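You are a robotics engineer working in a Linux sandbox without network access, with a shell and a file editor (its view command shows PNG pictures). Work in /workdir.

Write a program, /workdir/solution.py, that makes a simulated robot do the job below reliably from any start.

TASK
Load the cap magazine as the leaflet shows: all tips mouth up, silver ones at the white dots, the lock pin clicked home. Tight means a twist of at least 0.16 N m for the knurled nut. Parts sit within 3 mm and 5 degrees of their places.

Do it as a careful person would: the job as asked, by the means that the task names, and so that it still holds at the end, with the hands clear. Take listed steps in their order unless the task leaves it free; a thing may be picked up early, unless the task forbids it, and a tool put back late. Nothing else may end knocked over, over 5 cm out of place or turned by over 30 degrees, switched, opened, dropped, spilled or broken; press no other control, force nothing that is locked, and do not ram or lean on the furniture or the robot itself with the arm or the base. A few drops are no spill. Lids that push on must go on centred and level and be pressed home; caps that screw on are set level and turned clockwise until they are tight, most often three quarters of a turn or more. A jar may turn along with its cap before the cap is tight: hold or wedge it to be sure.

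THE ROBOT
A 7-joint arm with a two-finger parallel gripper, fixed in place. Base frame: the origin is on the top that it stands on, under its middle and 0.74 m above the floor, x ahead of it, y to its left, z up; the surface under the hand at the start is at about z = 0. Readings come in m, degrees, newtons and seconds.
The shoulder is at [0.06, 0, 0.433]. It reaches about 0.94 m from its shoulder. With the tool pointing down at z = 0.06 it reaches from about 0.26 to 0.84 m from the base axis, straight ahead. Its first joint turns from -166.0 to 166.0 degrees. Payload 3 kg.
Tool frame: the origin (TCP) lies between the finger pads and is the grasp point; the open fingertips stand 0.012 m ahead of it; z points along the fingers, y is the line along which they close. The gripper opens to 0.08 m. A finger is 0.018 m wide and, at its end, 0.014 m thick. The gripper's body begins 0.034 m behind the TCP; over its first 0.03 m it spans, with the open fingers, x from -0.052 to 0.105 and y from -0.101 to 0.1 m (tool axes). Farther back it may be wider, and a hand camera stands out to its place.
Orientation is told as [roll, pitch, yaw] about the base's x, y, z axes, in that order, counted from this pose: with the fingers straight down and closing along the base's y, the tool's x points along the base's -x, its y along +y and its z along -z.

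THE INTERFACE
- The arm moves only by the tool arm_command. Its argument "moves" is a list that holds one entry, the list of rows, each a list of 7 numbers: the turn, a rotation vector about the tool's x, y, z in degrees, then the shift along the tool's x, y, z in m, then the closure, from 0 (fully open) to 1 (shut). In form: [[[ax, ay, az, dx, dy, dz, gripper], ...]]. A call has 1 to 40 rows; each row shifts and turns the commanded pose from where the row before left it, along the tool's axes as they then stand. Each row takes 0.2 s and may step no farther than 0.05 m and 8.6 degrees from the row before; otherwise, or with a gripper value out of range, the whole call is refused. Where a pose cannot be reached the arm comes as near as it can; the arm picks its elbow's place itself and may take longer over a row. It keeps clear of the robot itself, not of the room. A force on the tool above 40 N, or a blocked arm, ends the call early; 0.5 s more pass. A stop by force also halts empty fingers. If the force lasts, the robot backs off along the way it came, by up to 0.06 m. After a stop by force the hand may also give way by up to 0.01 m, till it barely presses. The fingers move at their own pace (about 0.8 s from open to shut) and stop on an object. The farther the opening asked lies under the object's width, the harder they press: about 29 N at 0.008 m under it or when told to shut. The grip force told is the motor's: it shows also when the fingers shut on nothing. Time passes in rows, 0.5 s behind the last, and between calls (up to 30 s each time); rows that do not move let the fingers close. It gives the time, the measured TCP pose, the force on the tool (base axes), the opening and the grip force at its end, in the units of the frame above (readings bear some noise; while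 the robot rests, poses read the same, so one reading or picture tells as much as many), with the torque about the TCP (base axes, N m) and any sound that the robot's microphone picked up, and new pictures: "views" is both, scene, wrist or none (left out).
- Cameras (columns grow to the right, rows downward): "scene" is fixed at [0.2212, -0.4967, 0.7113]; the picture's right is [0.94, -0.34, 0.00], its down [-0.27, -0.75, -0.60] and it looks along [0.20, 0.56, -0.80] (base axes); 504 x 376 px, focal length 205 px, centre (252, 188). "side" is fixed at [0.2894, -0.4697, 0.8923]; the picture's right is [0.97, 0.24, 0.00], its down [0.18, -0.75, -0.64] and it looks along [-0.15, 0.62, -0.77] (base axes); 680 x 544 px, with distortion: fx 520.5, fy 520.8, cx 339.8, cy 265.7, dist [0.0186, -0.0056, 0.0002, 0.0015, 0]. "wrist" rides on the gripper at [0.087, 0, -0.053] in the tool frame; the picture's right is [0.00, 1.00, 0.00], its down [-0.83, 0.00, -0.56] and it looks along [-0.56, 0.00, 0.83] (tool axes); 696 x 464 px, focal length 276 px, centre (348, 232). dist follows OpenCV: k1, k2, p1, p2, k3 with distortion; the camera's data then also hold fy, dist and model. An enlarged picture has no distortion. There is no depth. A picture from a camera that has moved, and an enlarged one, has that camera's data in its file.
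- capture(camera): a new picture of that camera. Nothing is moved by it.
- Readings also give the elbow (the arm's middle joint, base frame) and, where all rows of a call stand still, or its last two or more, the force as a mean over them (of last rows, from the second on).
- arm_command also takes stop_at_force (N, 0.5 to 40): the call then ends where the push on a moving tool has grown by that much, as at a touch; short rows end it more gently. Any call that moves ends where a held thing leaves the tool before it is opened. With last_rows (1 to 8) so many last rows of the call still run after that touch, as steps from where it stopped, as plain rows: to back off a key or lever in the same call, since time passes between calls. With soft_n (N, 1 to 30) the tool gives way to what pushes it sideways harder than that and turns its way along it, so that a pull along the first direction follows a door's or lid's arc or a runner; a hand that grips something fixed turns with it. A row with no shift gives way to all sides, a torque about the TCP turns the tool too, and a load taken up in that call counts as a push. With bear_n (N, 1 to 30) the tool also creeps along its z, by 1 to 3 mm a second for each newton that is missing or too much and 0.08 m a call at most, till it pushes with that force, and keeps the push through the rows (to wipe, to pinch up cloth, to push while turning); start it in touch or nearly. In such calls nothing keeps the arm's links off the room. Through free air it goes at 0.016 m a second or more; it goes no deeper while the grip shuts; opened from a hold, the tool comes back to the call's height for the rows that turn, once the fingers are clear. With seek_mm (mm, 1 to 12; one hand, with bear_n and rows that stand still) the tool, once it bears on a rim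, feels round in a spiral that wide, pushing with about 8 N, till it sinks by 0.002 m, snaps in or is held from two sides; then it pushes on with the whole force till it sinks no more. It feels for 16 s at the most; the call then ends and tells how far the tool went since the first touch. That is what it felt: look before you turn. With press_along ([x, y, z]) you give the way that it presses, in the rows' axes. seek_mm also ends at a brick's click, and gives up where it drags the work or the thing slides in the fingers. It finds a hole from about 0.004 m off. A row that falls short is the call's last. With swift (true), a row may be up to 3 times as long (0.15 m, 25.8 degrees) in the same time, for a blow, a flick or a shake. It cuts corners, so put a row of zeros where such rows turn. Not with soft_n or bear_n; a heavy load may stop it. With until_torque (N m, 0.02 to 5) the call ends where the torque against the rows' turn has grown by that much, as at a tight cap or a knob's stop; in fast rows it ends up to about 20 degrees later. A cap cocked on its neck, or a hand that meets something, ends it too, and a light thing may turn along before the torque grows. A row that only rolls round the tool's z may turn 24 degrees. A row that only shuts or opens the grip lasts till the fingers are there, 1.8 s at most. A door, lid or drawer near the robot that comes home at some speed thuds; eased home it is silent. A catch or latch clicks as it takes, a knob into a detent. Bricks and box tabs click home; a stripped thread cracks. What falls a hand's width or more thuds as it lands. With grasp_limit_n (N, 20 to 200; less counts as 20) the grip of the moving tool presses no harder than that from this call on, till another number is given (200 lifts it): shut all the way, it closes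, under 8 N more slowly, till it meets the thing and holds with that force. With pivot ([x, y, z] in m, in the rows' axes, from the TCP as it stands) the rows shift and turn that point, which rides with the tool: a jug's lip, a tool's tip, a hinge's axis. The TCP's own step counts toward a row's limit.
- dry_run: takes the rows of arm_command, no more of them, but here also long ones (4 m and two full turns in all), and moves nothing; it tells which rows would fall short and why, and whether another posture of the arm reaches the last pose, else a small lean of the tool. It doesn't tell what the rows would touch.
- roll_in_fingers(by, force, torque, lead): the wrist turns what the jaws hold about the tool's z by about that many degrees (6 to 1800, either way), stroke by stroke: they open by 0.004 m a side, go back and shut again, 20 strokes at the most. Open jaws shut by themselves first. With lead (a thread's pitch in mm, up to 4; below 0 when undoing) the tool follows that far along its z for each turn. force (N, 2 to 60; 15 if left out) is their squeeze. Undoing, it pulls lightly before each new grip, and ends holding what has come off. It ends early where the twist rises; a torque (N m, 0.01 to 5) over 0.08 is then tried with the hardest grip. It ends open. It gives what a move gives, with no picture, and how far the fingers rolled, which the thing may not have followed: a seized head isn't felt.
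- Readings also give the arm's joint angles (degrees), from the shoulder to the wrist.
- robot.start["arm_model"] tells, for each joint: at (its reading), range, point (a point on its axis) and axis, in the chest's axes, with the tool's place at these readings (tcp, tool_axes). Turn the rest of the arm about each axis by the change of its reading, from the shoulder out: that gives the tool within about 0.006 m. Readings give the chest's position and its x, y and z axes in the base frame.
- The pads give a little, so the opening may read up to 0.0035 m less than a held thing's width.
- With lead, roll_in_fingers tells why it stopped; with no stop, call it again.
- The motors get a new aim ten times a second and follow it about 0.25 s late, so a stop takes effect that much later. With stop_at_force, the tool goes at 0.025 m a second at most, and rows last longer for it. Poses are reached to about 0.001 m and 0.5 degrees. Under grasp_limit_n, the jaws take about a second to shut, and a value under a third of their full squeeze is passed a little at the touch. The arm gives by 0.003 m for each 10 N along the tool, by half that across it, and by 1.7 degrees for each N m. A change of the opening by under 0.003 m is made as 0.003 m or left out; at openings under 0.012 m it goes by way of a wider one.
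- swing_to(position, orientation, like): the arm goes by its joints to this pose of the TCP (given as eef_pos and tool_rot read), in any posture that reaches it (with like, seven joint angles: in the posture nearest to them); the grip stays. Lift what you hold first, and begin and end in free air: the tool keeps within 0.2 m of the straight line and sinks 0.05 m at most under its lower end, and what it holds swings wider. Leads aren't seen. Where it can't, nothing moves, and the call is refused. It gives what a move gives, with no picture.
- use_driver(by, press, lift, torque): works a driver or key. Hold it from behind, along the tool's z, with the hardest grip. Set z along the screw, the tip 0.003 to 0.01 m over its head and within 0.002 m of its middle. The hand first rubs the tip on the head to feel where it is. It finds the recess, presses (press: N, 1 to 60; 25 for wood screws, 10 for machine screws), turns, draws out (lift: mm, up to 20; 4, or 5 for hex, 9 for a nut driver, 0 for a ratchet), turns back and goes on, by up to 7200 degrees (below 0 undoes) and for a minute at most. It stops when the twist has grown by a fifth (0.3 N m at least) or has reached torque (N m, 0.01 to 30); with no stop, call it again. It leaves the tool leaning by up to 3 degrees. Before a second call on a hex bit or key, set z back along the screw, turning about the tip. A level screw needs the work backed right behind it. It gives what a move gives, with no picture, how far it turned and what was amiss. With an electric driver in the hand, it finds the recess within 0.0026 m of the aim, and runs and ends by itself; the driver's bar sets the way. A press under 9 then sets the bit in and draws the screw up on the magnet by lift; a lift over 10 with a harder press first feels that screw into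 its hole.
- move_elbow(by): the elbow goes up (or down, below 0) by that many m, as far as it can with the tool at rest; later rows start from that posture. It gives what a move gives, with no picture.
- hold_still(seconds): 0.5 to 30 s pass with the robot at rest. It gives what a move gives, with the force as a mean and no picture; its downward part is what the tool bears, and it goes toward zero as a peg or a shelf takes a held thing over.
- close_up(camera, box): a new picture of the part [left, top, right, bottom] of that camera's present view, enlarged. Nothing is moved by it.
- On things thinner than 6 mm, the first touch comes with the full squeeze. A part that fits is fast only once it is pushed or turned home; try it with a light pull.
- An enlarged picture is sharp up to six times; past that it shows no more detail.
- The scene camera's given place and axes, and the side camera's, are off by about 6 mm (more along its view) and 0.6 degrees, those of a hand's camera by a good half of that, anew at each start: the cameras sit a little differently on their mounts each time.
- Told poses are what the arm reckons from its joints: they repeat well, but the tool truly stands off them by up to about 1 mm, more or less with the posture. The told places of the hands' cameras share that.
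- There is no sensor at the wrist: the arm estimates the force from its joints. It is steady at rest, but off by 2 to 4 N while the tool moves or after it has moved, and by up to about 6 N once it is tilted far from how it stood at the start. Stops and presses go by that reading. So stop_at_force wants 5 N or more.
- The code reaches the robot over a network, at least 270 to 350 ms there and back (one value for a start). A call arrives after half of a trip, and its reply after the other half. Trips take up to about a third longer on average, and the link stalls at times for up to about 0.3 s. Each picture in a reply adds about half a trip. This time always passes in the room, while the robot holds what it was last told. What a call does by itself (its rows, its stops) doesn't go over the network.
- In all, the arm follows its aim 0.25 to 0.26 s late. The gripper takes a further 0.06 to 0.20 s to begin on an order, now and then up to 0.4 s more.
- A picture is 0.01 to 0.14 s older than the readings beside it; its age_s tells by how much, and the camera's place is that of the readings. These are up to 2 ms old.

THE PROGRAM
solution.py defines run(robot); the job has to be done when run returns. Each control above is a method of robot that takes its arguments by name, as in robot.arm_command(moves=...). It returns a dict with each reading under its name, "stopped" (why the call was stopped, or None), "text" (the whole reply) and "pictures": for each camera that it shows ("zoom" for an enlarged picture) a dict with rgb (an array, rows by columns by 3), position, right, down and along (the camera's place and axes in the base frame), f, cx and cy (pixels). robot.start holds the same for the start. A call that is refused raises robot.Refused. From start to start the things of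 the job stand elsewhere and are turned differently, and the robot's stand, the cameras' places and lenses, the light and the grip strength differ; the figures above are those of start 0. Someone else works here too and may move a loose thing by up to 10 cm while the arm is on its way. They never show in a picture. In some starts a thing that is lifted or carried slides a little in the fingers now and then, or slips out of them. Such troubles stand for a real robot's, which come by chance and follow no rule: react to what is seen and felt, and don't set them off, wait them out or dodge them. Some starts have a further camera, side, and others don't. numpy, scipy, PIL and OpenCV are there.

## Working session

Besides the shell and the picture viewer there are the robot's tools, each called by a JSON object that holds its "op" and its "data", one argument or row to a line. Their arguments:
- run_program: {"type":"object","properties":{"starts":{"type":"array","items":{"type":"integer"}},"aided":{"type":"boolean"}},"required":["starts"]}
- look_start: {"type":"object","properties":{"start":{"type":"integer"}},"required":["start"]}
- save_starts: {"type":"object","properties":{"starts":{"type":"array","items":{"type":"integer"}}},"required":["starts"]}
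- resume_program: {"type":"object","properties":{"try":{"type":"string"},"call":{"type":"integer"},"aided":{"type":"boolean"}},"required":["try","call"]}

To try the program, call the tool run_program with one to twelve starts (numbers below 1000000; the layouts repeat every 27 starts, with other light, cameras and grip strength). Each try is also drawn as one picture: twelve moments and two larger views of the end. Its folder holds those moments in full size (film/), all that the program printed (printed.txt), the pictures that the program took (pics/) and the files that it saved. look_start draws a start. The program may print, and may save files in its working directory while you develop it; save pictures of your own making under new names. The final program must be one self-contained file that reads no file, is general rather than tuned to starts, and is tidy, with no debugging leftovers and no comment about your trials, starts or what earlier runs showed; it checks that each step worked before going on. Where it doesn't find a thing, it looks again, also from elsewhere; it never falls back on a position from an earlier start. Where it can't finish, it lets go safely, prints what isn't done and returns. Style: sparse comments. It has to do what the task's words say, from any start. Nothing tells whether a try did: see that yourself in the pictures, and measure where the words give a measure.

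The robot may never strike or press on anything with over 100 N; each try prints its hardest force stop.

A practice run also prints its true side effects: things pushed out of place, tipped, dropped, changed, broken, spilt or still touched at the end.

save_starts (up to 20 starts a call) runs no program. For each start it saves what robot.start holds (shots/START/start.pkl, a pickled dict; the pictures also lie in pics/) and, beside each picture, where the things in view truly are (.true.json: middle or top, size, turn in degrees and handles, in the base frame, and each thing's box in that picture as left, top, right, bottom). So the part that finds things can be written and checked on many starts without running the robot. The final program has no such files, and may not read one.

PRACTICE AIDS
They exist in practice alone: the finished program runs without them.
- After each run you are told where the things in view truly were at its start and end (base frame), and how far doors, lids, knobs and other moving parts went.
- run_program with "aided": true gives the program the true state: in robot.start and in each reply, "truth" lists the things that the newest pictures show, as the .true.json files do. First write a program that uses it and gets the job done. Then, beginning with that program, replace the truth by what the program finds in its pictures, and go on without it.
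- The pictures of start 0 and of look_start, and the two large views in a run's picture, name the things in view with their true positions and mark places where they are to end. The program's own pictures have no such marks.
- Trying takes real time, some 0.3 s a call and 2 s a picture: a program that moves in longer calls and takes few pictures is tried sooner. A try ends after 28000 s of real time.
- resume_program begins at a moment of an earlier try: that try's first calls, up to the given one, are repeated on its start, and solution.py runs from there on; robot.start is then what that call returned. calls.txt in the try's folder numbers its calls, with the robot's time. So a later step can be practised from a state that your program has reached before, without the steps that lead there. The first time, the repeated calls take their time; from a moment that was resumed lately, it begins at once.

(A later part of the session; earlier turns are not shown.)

```bash
cd /workdir && cat src/i_job.py
```

```text
# ---------------------------------------------------------------- the job

STATIONS = [(-0.33, -0.06), (0, -0.06), (0.3, -0.06), (0.3, -0.25), (0, -0.27), (-0.33, -0.25), (-0.3, 0.15), (0.3, 0.15),
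            (0, 0.1), (-0.55, -0.05), (0.55, -0.05)]


class Job:
    def __init__(self, robot):
        self.arm, self.room = Arm(robot), Room()
        self.sight, self.planner = Sight(self.arm, self.room), Planner(self.arm, self.room)
        self.rng = np.random.default_rng(0)
        self.mishaps = Trouble, ValueError, robot.Refused
        self.held, self.nut_tight, self.reseatings, self.nudged = None, False, 0, []

    def travel(self, posture, *more):
        points = [HAND, finger_points(self.arm.gap)] + [s.corners for s in (self.held.solids if self.held else ())]
        for q in route(self.arm.q, posture, np.vstack(points), self.room.solids() + list(more), self.rng):
            if not self.arm.swing(q):
                raise (OutOfReach if 'out of reach' in (self.arm.stopped or 'out of reach') else Trouble)('the arm was stopped on its way')

    def stand_at(self, p, R, costs, *more):
        for spot in approaches(self.room.solids() + list(more), self.arm.q, p, R, costs, self.arm.gap, margin=0.02):
            self.travel(spot.posture, *more)
            return self.arm.rest()
        raise Trouble('no place to look from')

    def look_round(self):
        """Finds the drum, the wall and the leaflet."""
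        arm, room, sight = self.arm, self.room, self.sight
        room.furniture, room.fixed, room.loose = [*STAND, TABLE], [], []
        arm.closure = 1.0
        arm.move(at_height(arm.p, max(arm.p[2], 0.42)), step=0.04)
        unseen = slab(2, 2, 0, 0.3)
        for direction, radius in ((20, 0.3), (-30, 0.3), (65, 0.3), (0, 0.36), (-75, 0.3), (110, 0.3)):
            R = attitude(direction, 15)
            eye = at_height(SHOULDER, 0.6) + radius * heading(direction)
            self.travel(best_posture(eye - R @ CAMERA_AT, R, room.solids() + [unseen], arm.q)[0], unseen)
            arm.rest()
            picture = sight.picture()
            room.drum = sight.find_drum(picture)
            if room.drum:
                break
        else:
            raise Trouble('the drum was not found')
        room.fixed.append(room.drum)
        wall = sight.find_wall(picture)
        self.stand_at(*viewpoints(room.drum.p + 0.08 * room.drum.R[:, 1], 0.58, room.drum.yaw + 90), unseen, wall)
        picture, first = sight.picture(), picture
        room.furniture.append(sight.find_wall(picture))
        room.table = cv2.convexHull(picture.ground(picture.table.astype(float), 0.0)[:, :2].astype(np.float32))
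        score, leaflet = max(sight.find_leaflet(first), sight.find_leaflet(picture), key=lambda f: f[0])
        if score > 0.25:
            room.fixed.append(leaflet)

    def calibrate(self):
        """Finds how the camera sits on the hand, and the drum's exact place, from views all round it."""
        arm, drum = self.arm, self.room.drum
        views = [(self.sight.picture(drum.middle, 0.11), arm.p, arm.R)]
        offsets = np.arange(-40, 41, 10)
        outward = bearing(drum.p - SHOULDER)
        for yaw, height, tilt in ((0, 0.2, 15), (0, 0.125, 0), (80, 0.125, 0), (-140, 0.125, 0), (-70, 0.125, 0), (-70, 0.2, 15)):
            try:
                self.stand_at(np.tile(at_height(drum.p, height), (len(offsets), 1)), attitude(outward + yaw + offsets, tilt), abs(offsets) / 2)
            except Trouble:
                continue
            views.append((self.sight.picture(drum.middle, 0.11), arm.p, arm.R))
        if self.sight.calibrate(views) < 4:
            raise Trouble('the drum could not be measured')

    def survey(self):
        """Finds the loose things anew."""
        room, drum = self.room, self.room.drum
        for k, place in enumerate(STATIONS):
            target = drum.p + drum.R[:, :2] @ place
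            if apart(target, SHOULDER) < 0.9:
                self.stand_at(*viewpoints(target, 0.47, drum.yaw + 90))
                self.sight.scan()
            if k >= 2 and not room.missing():
                break

    def inspect(self):
        """Finds what sits in the magazine."""
        room, sight = self.room, self.sight
        self.stand_at(*viewpoints(room.drum.middle, 0.22, room.drum.yaw + 90))
        wheel = room.seated(WHEEL)
        if wheel and not room.seated(COVER):
            sight.drift(wheel)
            room.fixed = [t for t in room.fixed if t.kind.shape is not TIP]
        for goal in self.to_do():
            if goal.kind.shape is not TIP and goal.kind is not self.to_do()[0].kind:
                break
            seen = sight.seated(goal)
            if seen:
                (room.fixed if seen.kind is goal.kind else room.loose).append(seen)

    def study(self, kind, place, reach):
        """Looks at a place from three sides for a thing that may lie any way, and enters it; True if there is one."""
        p, R, costs = viewpoints(place, 0.24 + reach, bearing(self.arm.R[:, 1]) - 90)
        eyes = p + R @ CAMERA_AT
        costs = 0.3 * costs + 5000 * np.maximum(0.02 - view_room(eyes, place, self.room.solids()), 0)
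        pictures = []
        for _ in range(3):
            self.stand_at(p, R, costs)
            pictures.append(self.sight.picture(place, kind.extent + reach + 0.01))
            costs = costs + 4 * np.maximum(36 - angle_between(eyes - place, pictures[-1].eye - place), 0)
        thing = self.sight.locate(pictures, kind, place, reach)
        if thing:
            self.sight.add(thing)
        return thing is not None

    def search(self, kind, lost_at):
        """Looks where a glance from above may miss a thing: on and beside the other things."""
        room, drum = self.room, self.room.drum
        places = [(t.middle, 0.025 if t.kind is CLUTTER else 0.07) for t in room.all(CLUTTER, WHEEL, COVER, *BLOCKS)]
        places += [(drum.middle, 0.07), (at_height(lost_at, 0.012), 0.05)]
        places += [(drum.p + drum.R @ (x, y, 0.02), 0.055) for x in (-0.07, 0.07) for y in (-0.055, 0.055)]
        for place, reach in sorted(places, key=lambda spot: apart(spot[0], lost_at) + 2 * spot[1]):
            if kind not in room.missing():
                break
            self.study(kind, place, reach)

    def take_stock(self):
        """Finds everything anew; what has moved may have fallen, and gets a closer look."""
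        room, lost_at = self.room, self.arm.p
        if self.holding():
            self.set_down()
        self.arm.set_gap(0)
        before = list(room.loose)
        self.inspect()
        room.loose = [t for t in room.loose if t not in before]
        self.survey()
        for block in before:
            if block.kind in BLOCKS and not room.all(block.kind):
                self.sight.add(block)
                self.stand_at(*viewpoints(block.middle, 0.35, room.drum.yaw + 90))
                self.sight.scan()
        moved = [t for t in room.all(*WANTED)
                 if not t.in_a_hole and not any(b.kind is t.kind and length(b.middle - t.middle) < 0.006 for b in before)]
        room.loose = [t for t in room.loose if t not in moved]
        doubted = [t for t in moved if not self.study(t.kind, t.middle, 0.025)]
        for goal in self.to_do()[:1]:
            self.search(goal.kind, lost_at)
        for thing in doubted:
            if thing.kind in room.missing():
                self.sight.add(thing)

    # ------------------------------------------------------------ handling

    def come_above(self, approach, look=None, thing=None):
        """Gives what look(thing) finds before the last stretch."""
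        arm = self.arm
        way = [(p, approach.R) for p in (approach.hover, approach.above, approach.p)]
        try:
            self.travel(approach.posture)
            if not arm.reaches(way):
                raise OutOfReach('the arm does not reach that pose')
        except OutOfReach:
            self.planner.refused.append((approach.p, approach.R))
            raise
        found = None
        if look:
            arm.rest()
            found = look(thing)
        if not arm.follow(way[:2], stop_at_force=10) and not arm.feel(approach.above, 10):
            arm.move(approach.hover)
            raise Trouble('the hand met something')
        return found

    def leave(self, approach):
        self.arm.follow([(at_height(self.arm.aim, approach.above[2]), self.arm.axes), (approach.hover, self.arm.axes)])

    def pinch(self, thing, grip, p, R):
        """Lowers the fingers round a thing and shuts them on it."""
        arm, width = self.arm, grip_width(gripped(thing, grip.p, grip.R))
        arm.settle(p + 0.024 * UP, R)
        if arm.feel(arm.aim - 0.024 * UP) or arm.p[2] < p[2] + 0.003:
            arm.set_gap(0)
            arm.rest()
            if width - 0.004 < arm.gap < width + 0.002:
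                return
            arm.set_gap(grip.gap)
        self.planner.refused.append((grip.p, grip.R))
        raise Trouble(f'the {thing.kind.name} was not gripped well')

    def grasp(self, thing, grip):
        arm = self.arm
        arm.set_gap(grip.gap)
        hidden = view_room((grip.above + grip.R @ CAMERA_AT)[None], thing.middle, STAND)[0] < 0.008
        from_afar = self.come_above(grip, self.sight.confirm if hidden else None, thing)
        try:
            seen = self.sight.confirm(thing) or from_afar
            if not seen:
                self.planner.refused.append((grip.p, grip.R))
                self.room.loose.remove(thing)
                raise Trouble(f'the {thing.kind.name} is no longer where it was')
            twist = seen.R @ thing.R.T
            p, R = seen.p + twist @ (grip.p - thing.p), twist @ grip.R
            thing.p, thing.R = seen.p, seen.R
            if length(p - grip.p) > 0.008 or rotation_between(R, grip.R) > 8:
                raise Again(f'the {thing.kind.name} has shifted')
            self.room.loose.remove(thing)
            self.pinch(thing, grip, p, R)
        except Trouble:
            self.leave(grip)
            raise

    def take(self, thing, grip):
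        self.grasp(thing, grip)
        self.held = gripped(thing, self.arm.p, self.arm.R)
        self.leave(grip)
        self.check_hold()

    def holding(self):
        self.arm.rest()
        if self.held and self.arm.gap < 0.4 * grip_width(self.held):
            self.held = None
        return self.held is not None

    def check_hold(self):
        kind = self.held.kind
        if not self.holding():
            raise Trouble(f'the {kind.name} slipped out of the fingers')
        seen = self.sight.hold(self.held) or self.held
        seen.slid = self.held.slid or length(seen.middle - self.held.middle) > 0.002
        self.held = seen

    def let_go(self, approach):
        self.arm.set_gap(self.arm.gap + 0.009)
        self.held = None
        self.arm.move(at_height(self.arm.aim, approach.above[2]))

    def line_up(self, goal, approach, height):
        """Brings what is held over its goal, the way it sits in the fingers now; gives the tool's place at the goal."""
        p, R, _ = self.planner.tool_for(self.held, goal, np.zeros(1) if goal.kind.period else np.arange(0, 360, 0.5))
        k = rotation_between(R, approach.R).argmin()
        if rotation_between(R[k], approach.R) > 8 or length(p[k] - approach.p) > 0.01:
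            raise Again(f'the {goal.kind.name} has slid in the fingers')
        self.arm.settle(p[k] + height * UP, R[k])
        return self.arm.aim - height * UP

    def set_down(self, goal=None):
        """Puts what is held on a free part of the table; if it can't be turned to rest there, it is left to topple."""
        self.check_hold()
        kind, least = self.held.kind, least_pitch(self.held)
        pitches = least, least + 8, angle_between(self.held.R[:, 2], -UP)
        aslant = [[(axes, -(kind.corners @ axes[2]).min())] for axes in turn(1, pitches)]
        for rests in (kind.rests, *aslant):
            thing, put = self.planner.parking(self.held, rests, goal if rests is kind.rests else None)
            if put:
                break
        else:
            raise Trouble(f'no place to put the {kind.name} down')
        self.come_above(put)
        try:
            self.check_hold()
            self.arm.feel(self.line_up(thing, put, 0.02))
            self.let_go(put)
        finally:
            self.leave(put)
        if rests is not kind.rests:
            raise Trouble(f'the {kind.name} has to be found again')
        self.room.loose.append(thing)

    def make_room(self, kind):
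        """Clears the way to a part: another part is put elsewhere, a block is slid aside, once and only a little."""
        room, planner = self.room, self.planner
        for other, part in itertools.product(room.all(*WANTED) + room.all(*BLOCKS), room.all(kind)):
            if other.kind in self.nudged or not 0 < apart(part.p, other.p) < 0.16 or not planner.grip_without(part, [other]):
                continue
            if other.kind in WANTED:
                for grip in itertools.islice(planner.grips(other), 1):
                    self.take(other, grip)
                    return self.set_down()
            else:
                for grip, shift in planner.nudges(other, part)[:1]:
                    self.grasp(other, grip)
                    self.nudged.append(other.kind)
                    room.loose.append(other.moved(shift, UPRIGHT))
                    self.arm.move(self.arm.aim + shift + 0.001 * UP, stop_at_force=15)
                    self.let_go(grip)
                    return self.leave(grip)

    def fetch(self, goal):
        """Takes a thing of the goal's kind and gives the approach to the goal."""
        planner = self.planner
        if not self.held:
            graspable = [(grip, t) for t in self.room.all(goal.kind) for grip in itertools.islice(planner.grips(t), 1)]
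            if not graspable:
                self.make_room(goal.kind)
                raise Trouble(f'no {goal.kind.name} can be taken')
            grip, thing = min(graspable, key=lambda g: g[0].cost + 100 * (g[1].R[2, 2] < 0.5) - 500 * self.room.on_drum(g[1]))
            self.take(thing, planner.transfer(thing, goal)[1] or planner.righting(thing) or grip)
        put = next(planner.puts(self.held, goal, self.arm.q), None) if serves(self.held) else None
        if not put:
            self.set_down(goal)
            raise Again(f'the {goal.kind.name} needs another grip')
        return put

    def sink(self, p, force, width, slack):
        """Lowers what is held to p, feeling round for the way in if it catches; True if it got within slack of p."""
        arm = self.arm
        arm.feel(p)
        if arm.p[2] > p[2] + slack and self.holding():
            arm.seek(force, width)
            arm.feel(at_height(arm.aim, p[2]))
        if not self.holding():
            raise Trouble('a part slipped out of the fingers')
        return arm.p[2] < p[2] + slack and apart(arm.p, p) < 0.006

    # ------------------------------------------------------------ the steps

    def seat(self, goal, put):
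        """The wheel or the cover onto the shaft, a tip into its pocket, or the nut onto the end of the stud."""
        p = self.line_up(goal, put, put.above[2] - put.p[2] - 0.004)
        if not (self.sink(p + 0.006 * UP, 8, 3, 0.004) if goal.kind is NUT else self.sink(p, 10, 4, 0.003)):
            raise Again(f'the {goal.kind.name} does not go in')
        self.let_go(put)

    def straighten(self, wheel):
        """Turns the wheel to the middle of its play."""
        arm = self.arm
        for grip in itertools.islice(self.planner.grips(wheel), 1):
            arm.set_gap(grip.gap)
            drift = self.come_above(grip, self.sight.drift, wheel)
            try:
                self.pinch(wheel, grip, grip.p + drift, grip.R)
                back, axle = self.room.drum.R @ wheel.R.T, wheel.p + drift
                arm.move(axle + back @ (arm.aim - axle), back @ arm.axes)
                self.let_go(grip)
                self.sight.drift(wheel)
            finally:
                self.leave(grip)

    def check_wheel(self, upcoming):
        """Makes sure that the pockets are filled so far, that no tip leans and that the wheel stands straight."""
        room = self.room
        self.inspect()
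        if self.to_do()[0].kind is not upcoming:
            raise Trouble('a pocket is not filled as it should be')
        wheel, tips = room.seated(WHEEL), [t for t in room.fixed if t.kind.shape is TIP]
        offsets = np.array([min((t.p - goal.p for goal in self.goals()), key=length) for t in tips])
        tip, offset = max(zip(tips, offsets - np.median([*offsets, 0 * UP], 0)), key=lambda pair: length(pair[1]))
        if length(offset) > 0.0009 and self.reseatings < 6:
            self.reseatings += 1
            lean = swivel(UP, 0.011 * UP + offset)
            room.fixed.remove(tip)
            room.loose.append(Thing(tip.kind, tip.p + MOUTH_AT * (UP - lean[:, 2]), lean))
            raise Again('a tip leans in its pocket')
        for _ in range(3):
            if abs(wrap(room.drum.yaw - wheel.yaw)) > 2.5:
                self.straighten(wheel)

    def tighten(self):
        """Rolls the nut down the stud until it is seen to sink no more, on its seat, and holds against a twist."""
        arm, room, nut = self.arm, self.room, self.room.seated(NUT)
        R = attitude(np.arange(0, 360, 10))
        p = np.tile(nut.p + 0.0195 * UP, (len(R), 1))
        grip = next(approaches(room.solids(nut), arm.q, p, R, self.planner.dislike(p, R) + np.zeros(len(R)), 0.044, 0.03), None)
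        if not grip:
            raise Trouble('the nut is out of reach')
        arm.set_gap(grip.gap)
        drift = self.come_above(grip, self.sight.drift, room.seated(COVER))
        try:
            jammed, before = False, np.inf
            for _ in range(14):
                height = self.sight.nut_height(nut.p + drift)
                if height is None:
                    room.fixed.remove(nut)
                    raise Trouble('the nut is not on the stud')
                level, p = swivel(arm.axes[:, 2], -UP) @ arm.axes, grip.p + drift + max(height, 0) * UP
                arm.move(at_height(p, arm.aim[2]), level)
                if not arm.feel(p):
                    raise Trouble('the fingers met something beside the nut')
                arm.settle(p, level)
                if height < 0.0015 and before - height < 0.0007 and arm.holds_twist():
                    self.nut_tight = True
                    return
                jammed, before = arm.roll(-240 if jammed and height > 0.003 else 600), height
                arm.set_gap(grip.gap)
                arm.rest()
            raise Trouble('the nut does not get tight')
        finally:
            arm.set_gap(grip.gap)
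            self.leave(grip)

    def push_pin(self, goal, put):
        arm, cover = self.arm, self.room.seated(COVER)
        p = self.line_up(goal, put, 0.026)
        astray = POST_AT * (cover.R - self.room.drum.R)[:, 0]
        if length(astray) > 0.001:
            arm.move(arm.aim + astray)
            if arm.feel(p + astray + 0.0165 * UP):
                arm.move(p + 0.0165 * UP, step=0.002)
        if not self.sink(p + 0.008 * UP, 12, 3, 0.003):
            raise Trouble('the pin does not go into the post')
        for force in (20, 28):
            arm.move(at_height(arm.aim, p[2] - 0.006), step=0.002, stop_at_force=force)
            if 'snap' in arm.text or 'click' in arm.text:
                break
        else:
            if arm.move(at_height(arm.aim, p[2] + 0.01), step=0.002, stop_at_force=14):
                raise Trouble('the pin has not clicked home')
        arm.move(at_height(arm.aim, arm.p[2] + 0.001))
        self.let_go(put)

    def prepare(self, kind):
        """What has to be so before a part of this kind is fetched."""
        for stray in [t for t in self.room.all(*WANTED) if t.kind is not kind and self.room.on_drum(t)]:
            for grip in itertools.islice(self.planner.grips(stray), 1):
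                self.take(stray, grip)
                self.set_down()
        if kind in (COPPER, COVER) and not self.room.seated(kind):
            self.check_wheel(kind)
        if kind is PIN and not self.nut_tight:
            self.tighten()

    def install(self, goal):
        room, kind = self.room, goal.kind
        if not self.held:
            self.prepare(kind)
        put = self.fetch(goal)
        drift = self.come_above(put, self.sight.drift, room.seated(COVER) or room.seated(WHEEL) or room.drum)
        goal = self.to_do()[0]
        try:
            self.check_hold()
            if not serves(self.held):
                raise Again(f'the {kind.name} has slid in the fingers')
            (self.push_pin if kind is PIN else self.seat)(goal.moved(drift, UPRIGHT), put)
            seen = self.sight.seated(goal.moved(drift, UPRIGHT))
        finally:
            self.leave(put)
        if not seen or seen.kind is not kind:
            raise Trouble(f'the {kind.name} is not seen in its place')
        room.fixed.append(Thing(kind, goal.p, seen.R))

    def goals(self):
        drum = self.room.drum
        wheel, cover, nut, pin = (Thing(kind, np.array(p), UPRIGHT).moved(drum.p, drum.R) for kind, p in (
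            (WHEEL, (0, 0, WHEEL_SEAT)), (COVER, (0, 0, COVER_SEAT)), (NUT, (0, 0, NUT_SEAT)), (PIN, (POST_AT, 0, PIN_SEAT))))
        pockets = [(SILVER, a) for a in DOTTED] + [(COPPER, a) for a in POCKETS if a not in DOTTED]
        turned = (self.room.seated(WHEEL) or wheel).R
        tips = [Thing(kind, wheel.p + POCKET_RING * turned @ heading(a), UPRIGHT) for kind, a in pockets]
        return [wheel, *tips, cover, nut, pin]

    def to_do(self):
        return [g for g in self.goals() if not any(t.kind is g.kind and length(t.p - g.p) < 0.012 for t in self.room.fixed)]

    def work(self):
        setbacks, begun, lost = [], False, False
        while not begun or self.to_do():
            try:
                if not begun:
                    self.look_round()
                    self.calibrate()
                    self.survey()
                    begun = True
                elif lost:
                    self.take_stock()
                    lost = False
                else:
                    self.install(self.to_do()[0])
            except self.mishaps as trouble:
                setbacks.append(len(self.to_do()) if begun else None)
                at_this_step = setbacks.count(setbacks[-1])
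                if at_this_step > 24:
                    raise Trouble(trouble)
                lost = begun and (lost or at_this_step % 6 == 0 or not isinstance(trouble, Again))

    def withdraw(self):
        """Leaves the hand empty and clear of the things."""
        arm = self.arm
        if self.holding():
            try:
                self.set_down()
            except self.mishaps:
                if self.held:
                    arm.feel(at_height(arm.aim, 0.01))
                    arm.set_gap(arm.gap + 0.009)
        arm.move(arm.aim + 0.08 * UP, stop_at_force=15)


def run(robot):
    job = Job(robot)
    try:
        job.work()
    except Trouble as trouble:
        left = [goal.kind.name for goal in job.to_do()] if job.room.drum else ['everything']
        print(f'Stopped: {trouble}. Still to be fitted: {", ".join(left)}.', '' if job.nut_tight else 'The nut is not tightened.')
    job.withdraw()
```

```bash
cd /workdir && cat dev/hook.py; cat tmp/gp.py; cat tmp/g83.py; cat dev/rooms.py; cat dev/mkr.py; cat x.sh; ls /tmp/bash_jobs.1000/32a2ea5230ff; cat /tmp/bash_jobs.1000/32a2ea5230ff/stdout | tail -60
```

```text
import pickle, time
np.set_printoptions(precision=4, suppress=True, linewidth=170)
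LOG = open('log.txt', 'w'); T0 = time.time(); TRUTH = {}; SAVE = [True]; DRY = ['']
def log(*a): print(*a, file=LOG, flush=True)
def mm(p): return str((np.array(p) * 1000).round(1).tolist())
_take = Arm.take
def take(self, reply):
    _take(self, reply); self.n = getattr(self, 'n', -1) + 1; self.t = reply['time_s']; self.F = reply['wrist_force']
    if 'truth' in reply: self.truth = reply['truth']
    extra = [l for l in self.text.split('\n') if l.split(':')[0] not in ('time_s','eef_pos','tool_rot','wrist_force','mean force','wrist_torque','finger_gap','grasp_force','joint angles','elbow','chest position','chest axes','stops so far','truth',"joints allow a turn about the tool's z of") and 'picture' not in l and l.strip()]
    if extra: log(f'  [{self.n}] t{self.t}', mm(self.p), 'F', self.F, 'gap', round(self.gap * 1000, 1), ' | '.join(extra).replace("the commanded pose now lies on the row's line, as far along as the tool got", '').replace('the force on the tool changed by as much as was asked', 'FORCE')[:400])
Arm.take = take
_reaches = Arm.reaches
def reaches(self, way):
    r = _reaches(self, way); self.n += 1
    if not r: log('  dry run refuses', DRY[0][-200:])
    return r
Arm.reaches = reaches
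_picture = Sight.picture
class Overtime(BaseException): pass
def picture(self, p=None, radius=None):
    if time.time() - T0 > 1300: raise Overtime
    pic = _picture(self, p, radius); self.arm.n += 1; pic.n = self.arm.n; pic.truth = TRUTH.get('last')
    if SAVE[0]:
        ok, png = cv2.imencode('.jpg', pic.rgb[..., ::-1], [cv2.IMWRITE_JPEG_QUALITY, 97, cv2.IMWRITE_JPEG_SAMPLING_FACTOR, cv2.IMWRITE_JPEG_SAMPLING_FACTOR_444])
        with open('shots.pkl', 'ab') as f:
            pickle.dump(dict(n=pic.n, jpg=png, f=pic.f, cx=pic.middle[0], cy=pic.middle[1], position=pic.told_at, right=pic.told_axes[:, 0], down=pic.told_axes[:, 1], along=pic.told_axes[:, 2],
                             arm_p=self.arm.p, arm_R=self.arm.R, gap=pic.gap, camera=dict(self.camera.__dict__), truth=pic.truth, at=p, radius=radius), f)
    return pic
Sight.picture = picture
def nearest(pic, thing):
    if not pic.truth: return ''
    t = min(pic.truth, key=lambda t: apart(np.array(t['centre']), thing.middle))
    return f"| {t['name']} d{apart(np.array(t['centre']), thing.middle) * 1000:.1f} yaw{t['yaw']} tilt{t['tilt']} z{t['foot_top_z'][0]}"
_fit = Sight.fit
def fit(self, pic, kind, around, reach, axes=UPRIGHT, *a, **k):
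    q, t = _fit(self, pic, kind, around, reach, axes, *a, **k)
    up = abs(t.R[2, 2]) > 0.5
    log(f'  fit[{pic.n}] {kind.name} pitch{angle_between(t.R[:, 2], UP):.0f} q{q:.2f}', mm(t.p), f'yaw{t.yaw if up else bearing(t.R[:, 2]):.1f} tint', self.tint(pic, t).round(2), nearest(pic, t))
    return q, t
Sight.fit = fit
def traced(cls, name, show=lambda r: ''):
    f = getattr(cls, name)
    def g(self, *a, **k):
        arm = self.arm if hasattr(self, 'arm') else self
        log(f'{name}[{arm.n}] t{arm.t} real{time.time() - T0:.0f}', *[x.kind.name + mm(x.p) if isinstance(x, Thing) else x.name if isinstance(x, Kind) else mm(x) if isinstance(x, np.ndarray) and x.shape == (3,) else round(x, 4) if isinstance(x, float) else '' for x in a])
        try: r = f(self, *a, **k)
        except Trouble as e: log(f'  TROUBLE in {name}[{arm.n}]: {e}'); raise
        s = show(r)
        if s: log('  ->', s)
        return r
    setattr(cls, name, g)
traced(Sight, 'identify', lambda t: t.kind.name if t else 'nothing')
traced(Sight, 'find_leaflet', lambda r: f'{r[0]:.2f} {mm(r[1].p + r[1].R[:, 1] * 0.0965)} {r[1].yaw:.1f}')
traced(Sight, 'find_wall', lambda s: f'{s.corners[0]} {bearing(s.normals[0]):.1f} {-s.offsets[2]:.3f}')
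traced(Sight, 'calibrate', lambda r: f'views {r} q {np.round(QUAL[-14:], 2)}')
for n in ('scan',): traced(Sight, n)
for n in ('look_round', 'calibrate', 'install', 'take', 'set_down', 'let_go', 'inspect', 'straighten', 'tighten', 'take_stock', 'study', 'search', 'withdraw', 'make_room', 'grasp'): traced(Job, n)
traced(Sight, 'locate', lambda t: f'{t.kind.name} {mm(t.p)} axis {t.R[:, 2].round(2)} q {np.round(QUAL[-22:], 2)}' if t else f'NOTHING q {np.round(QUAL[-16:], 2)}')
traced(Sight, 'nut_height', lambda h: f'{h} q{QUAL[-1]:.2f}')
traced(Arm, 'roll', str); traced(Arm, 'holds_twist', str)
traced(Job, 'sink', lambda r: str(r))
traced(Sight, 'seated', lambda t: (mm(t.p) + f' yaw{t.yaw:.1f}' if t else 'NOT SEEN') + f' q{QUAL[-1]:.2f}')
traced(Sight, 'drift', lambda d: mm(d) + f' q{QUAL[-1]:.2f}')
_survey = Job.survey
def survey(job):
    first = not hasattr(job, 'surveyed'); job.surveyed = 1; log(f'survey[{job.arm.n}] real{time.time() - T0:.0f}'); _survey(job)
    log('  missing', [k.name for k in job.room.missing()], 'loose', len(job.room.loose), 'offset', (job.sight.camera.offset * [1000, 1000, 1000, 57.3, 57.3, 57.3]).round(2), 'at', mm(job.sight.camera.at))
    if first and len(job.room.fixed) < 3: pickle.dump(dict(wall=job.room.furniture[-1].__dict__, table=job.room.table, things=[(t.kind.name, t.p, t.R) for t in job.room.fixed + job.room.loose], mount=job.sight.camera.offset), open('room.pkl', 'wb'))
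Job.survey = survey
_hold = Sight.hold
def hold(self, held):
    seen = _hold(self, held)
    log(f'  hold[{self.arm.n}] {held.kind.name}', 'NOT MADE OUT' if not seen else f'moved {mm(seen.middle - held.middle)} turned {np.degrees(Rotation.from_matrix(seen.R @ held.R.T).as_rotvec()).round(1)} now {mm(seen.middle)} q{QUAL[-2]:.2f}/{QUAL[-1]:.2f}', 'gap', round(self.arm.gap * 1000, 1))
    return seen
Sight.hold = hold
QUAL = []; _refine = refine
def refine(*a):
    r = _refine(*a); QUAL.append(r[0]); return r
_come = Job.come_above
def come_above(job, a, *m):
    log(f'  come[{job.arm.n}] to', mm(a.p), f'yaw{bearing(a.R[:, 1]) - 90:.0f} tilt{np.degrees(np.arcsin(a.R[2, 0])):.0f} cost{a.cost:.0f} way', mm(a.hover - a.above), 'q', a.posture.round())
    try: return _come(job, a, *m)
    finally:
        if abs(job.arm.q - a.posture).max() > 15: log('  posture is', job.arm.q)
Job.come_above = come_above
_swing = Arm.swing
def swing(arm, q, splits=2):
    if splits < 2: log('  swing split', splits)
    return _swing(arm, q, splits)
Arm.swing = swing

class Spy:
    def __init__(self, robot): self.r = robot
    def __getattr__(self, name):
        f = getattr(self.r, name)
        if name not in ('capture', 'close_up', 'swing_to', 'dry_run'): return f
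        def g(**k):
            try: reply = f(**k)
            except self.r.Refused as e: log('  REFUSED', name, str(e)[:150]); raise
            TRUTH['last'] = reply.get('truth'); DRY[0] = reply['text'] if name == 'dry_run' else ''; return reply
        return g
_init = Arm.__init__
Arm.__init__ = lambda self, robot: _init(self, Spy(robot))

_run = run
def run(robot):
    try: _run(robot)
    except Overtime: print('OVERTIME')
    finally: log('END real', round(time.time() - T0))
exec(open('/workdir/dev/rooms.py').read())
room,pl=room_of(12)
RISE=float(sys.argv[1])
def pinches(self, thing, pads, R, costs, gap, margin):
    p = pads - R @ PAD
    floor = self.room.floor(thing.middle, thing.middle[2] + 0.004, thing)
    p[:, 2] = np.maximum(p[:, 2], floor + 0.002 + finger_depth(R))
    short = np.clip(floor + margin + 0.0005 - p[:, 2] - (R[:, 2] @ HAND.T).min(1), 0, 0.007 * (margin < 0.003))
    p[:, 2] += short
    return approaches(self.room.solids(thing), self.arm.q, p, R, costs + 10000*short + self.dislike(p, R) + 50000 * (0.004 - margin),
                      min(gap, FULL_GAP), 0.03 if margin>0.003 else RISE, np.vstack([s.corners for s in thing.solids]), margin)
if RISE: Planner.pinches=pinches
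rng=np.random.default_rng(0)
for y in (0.12,0.06,0.03,0,-.03,-.06,-.09,-.12,-.135):
    row=''
    for x in (.11,.12,.13,.14,.15,.16,.17):
        s=''
        for yaw in (0,45,90,150):
            t=lying(SILVER,(x,y),yaw); room.loose=[t]
            s+='#' if length(t.middle[:2])<.12 else 'o' if next(pl.grips(t),None) else '.'
        row+=s+' '
    print(f'{y:6}',row,flush=True)
exec(open('/workdir/dev/rooms.py').read())
room,pl=room_of(2); room.loose=[t for t in room.loose if t.kind.shape is not TIP and t.kind is not WHEEL]
t=lying(COPPER,(.433,.243),-96); room.loose.append(t); print(room.fixed[-1].p,room.fixed[-1].yaw,[s.distance(t.middle[None]) for s in room.fixed[-1].solids]); print(say(next(pl.grips(t),None)))
room.loose=[t]; print(say(next(pl.grips(t),None)))
exec(open('/workdir/dev/lib.py').read())
K = {k.name: k for k in (DRUM, LEAFLET, CLUTTER, *BLOCKS, *WANTED)}
ROOMS={}
for f in sorted(glob.glob('/workdir/runs/0[3-9]*_start*/room.pkl')):
    try: D=pickle.load(open(f,'rb'))
    except Exception: continue
    if len(D['things'])>15 and 'table' in D: ROOMS[int(f.split('start')[1].split('/')[0])%27]=D
class A: q=np.array([0,0,0,150,0,30,0.]); p=np.array([.4,0,.2])
def room_of(k):
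    D=ROOMS[k]; things=[Thing(K[n],p,R) for n,p,R in D['things']]
    room=Room(); room.drum=things[0]; room.fixed=[t for t in things if t.kind in (DRUM,LEAFLET)]; room.loose=[t for t in things if t not in room.fixed]
    wall = Solid.__new__(Solid); wall.__dict__.update(D['wall']); room.furniture.append(wall); room.table = D['table']
    return room,Planner(A,room)
def lying(kind,xy,yaw):
    R=turn(2,yaw)@LYING; return Thing(kind,at_height(xy,0.008)-R@kind.middle,R)
def say(a): return 'NONE' if not a else f'yaw{bearing(a.R[:,1])-90:.0f} tilt{np.degrees(np.arcsin(a.R[2,0])):.0f} cost{a.cost:.0f} p{(a.p*1000).round(1)} gap{a.gap*1000:.0f}'
# python3 dev/mkr.py RUN DONE [extra.py] -> solution.py that resumes the job with DONE goals fitted
import sys,pickle,base64,os
run,done=sys.argv[1],int(sys.argv[2])
import glob
d=open(glob.glob(f'/workdir/runs/{run}')[0]+'/room.pkl','rb').read()
extra=open('/workdir/dev/'+sys.argv[3]+'.py').read() if len(sys.argv)>3 else 'def before(job): pass\n'
open('/workdir/dev/r.py','w').write(f'''
import base64
D = pickle.loads(base64.b64decode({base64.b64encode(d)!r}))
{extra}
def run(robot):
    robot.start['pictures'] = robot.capture(camera='wrist')['pictures']
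    job = Job(robot); room = job.room; job.arm.n = 0
    K = {{k.name: k for k in (DRUM, LEAFLET, CLUTTER, *BLOCKS, *WANTED)}}
    things = [Thing(K[n], p, R) for n, p, R in D['things']]
    room.drum = things[0]; room.fixed = [t for t in things if t.kind in (DRUM, LEAFLET)]
    wall = Solid.__new__(Solid); wall.__dict__.update(D['wall']); room.furniture.append(wall); room.table = D['table']
    job.sight.camera.offset = D['mount']
    room.fixed += job.goals()[:{done}]
    room.loose = [t for t in things if t.kind in BLOCKS]
    job.surveyed = 1
    job.arm.closure = 1 - job.arm.gap / 0.08
    job.arm.move(job.arm.aim + 0.05 * UP)
    before(job)
    job.look_round = job.calibrate = lambda: None
    survey = job.survey
    def first(): job.survey = survey; job.take_stock()
    job.survey = first
    try: job.work()
    except Trouble as e: print('Stopped', e)
    job.withdraw(); log('END real', round(time.time() - T0))
''')
os.system('/workdir/x.sh r')
#!/bin/bash
# dev build: sources + logging hooks (+ an experiment that overrides run)
cd /workdir; cat src/*.py dev/hook.py ${1:+dev/$1.py} > solution.py
pid
stderr
stdout
waiter
```

```bash
cd /workdir && kill -- -$(cat /tmp/bash_jobs.1000/32a2ea5230ff/pid) 2>/dev/null; ps aux | grep python | head; cp -r src src_ctx8; grep -n "TROUBLE\|locate\|-> silver\|-> copper\|^search\|^take_stock" runs/047_start93/log.txt | cut -c1-170 | grep -v "^.*locate\[" | sed -n 14,70p; python3 dev/unused.py
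```

```text
agent     8487 96.4  0.0      0     0 ?        Z    22:19  12:21 [python3.13] <defunct>
agent     8488 96.7  0.0      0     0 ?        R    22:19  12:24 [python3.13]
agent     8638  0.0  0.0   4320  2640 ?        S    22:32   0:00 grep python
254:  -> copper tip
260:  -> copper tip
322:search[274] t385.4 real224 silver tip [240.6, -20.7, 94.9]
355:  TROUBLE in install[370]: no silver tip can be taken
356:take_stock[370] t591.3 real396
418:  -> copper tip
424:  -> copper tip
430:  -> copper tip
436:  -> copper tip
498:search[436] t676.2 real446 silver tip [305.7, 517.2, 222.3]
531:  TROUBLE in install[528]: no silver tip can be taken
532:take_stock[528] t885.1 real610
594:  -> copper tip
600:  -> copper tip
606:  -> copper tip
612:  -> copper tip
674:search[594] t973.2 real659 silver tip [180.0, -169.5, 179.4]
692:  -> silver tip [328.5, 211.0, 11.3] axis [1.   0.   0.05] q [0.29 0.4  0.35 0.8  0.1  0.2  0.37 0.73 0.27 0.2  0.29 0.63 0.16 0.15 0.41 0.41 0.37 0.51 0.06 0.   0.  
698:  TROUBLE in grasp[658]: the silver tip is no longer where it was
699:  TROUBLE in take[658]: the silver tip is no longer where it was
700:  TROUBLE in install[658]: the silver tip is no longer where it was
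701:take_stock[658] t1121.5 real768
764:  -> copper tip
770:  -> copper tip
776:  -> copper tip
782:  -> copper tip
844:search[725] t1199.0 real808 silver tip [347.1, 211.5, 90.7]
847:  -> silver tip [328.7, 211.0, 11.6] axis [1.   0.02 0.01] q [0.37 0.48 0.07 0.04 0.   0.17 0.38 0.38 0.44 0.52 0.07 0.04 0.   0.16 0.35 0.4  0.44 0.34 0.02 0.   0.07
853:  TROUBLE in grasp[741]: the silver tip is no longer where it was
854:  TROUBLE in take[741]: the silver tip is no longer where it was
855:  TROUBLE in install[741]: the silver tip is no longer where it was
856:take_stock[741] t1232.7 real826
918:  -> copper tip
924:  -> copper tip
930:  -> copper tip
936:  -> copper tip
998:search[808] t1313.3 real865 silver tip [349.3, 211.8, 92.4]
1031:  TROUBLE in install[904]: no silver tip can be taken
1032:take_stock[904] t1532.5 real1023
1094:  -> copper tip
1100:  -> copper tip
1106:  -> copper tip
1112:  -> copper tip
1174:search[972] t1624.5 real1065 silver tip [343.8, 664.4, 230.1]
1207:  TROUBLE in install[1067]: no silver tip can be taken
1208:take_stock[1067] t1840.1 real1212
1270:  -> copper tip
1276:  -> copper tip
1282:  -> copper tip
1288:  -> copper tip
1350:search[1133] t1927.9 real1259 silver tip [189.0, -168.1, 185.4]
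1383:  TROUBLE in install[1226]: no silver tip can be taken
1384:take_stock[1226] t2132.5 real1418
1447:  -> copper tip
1453:  -> copper tip
1459:  -> copper tip
1465:  -> copper tip
unused def run
unused local table stats
1887 lines; longest 143
```

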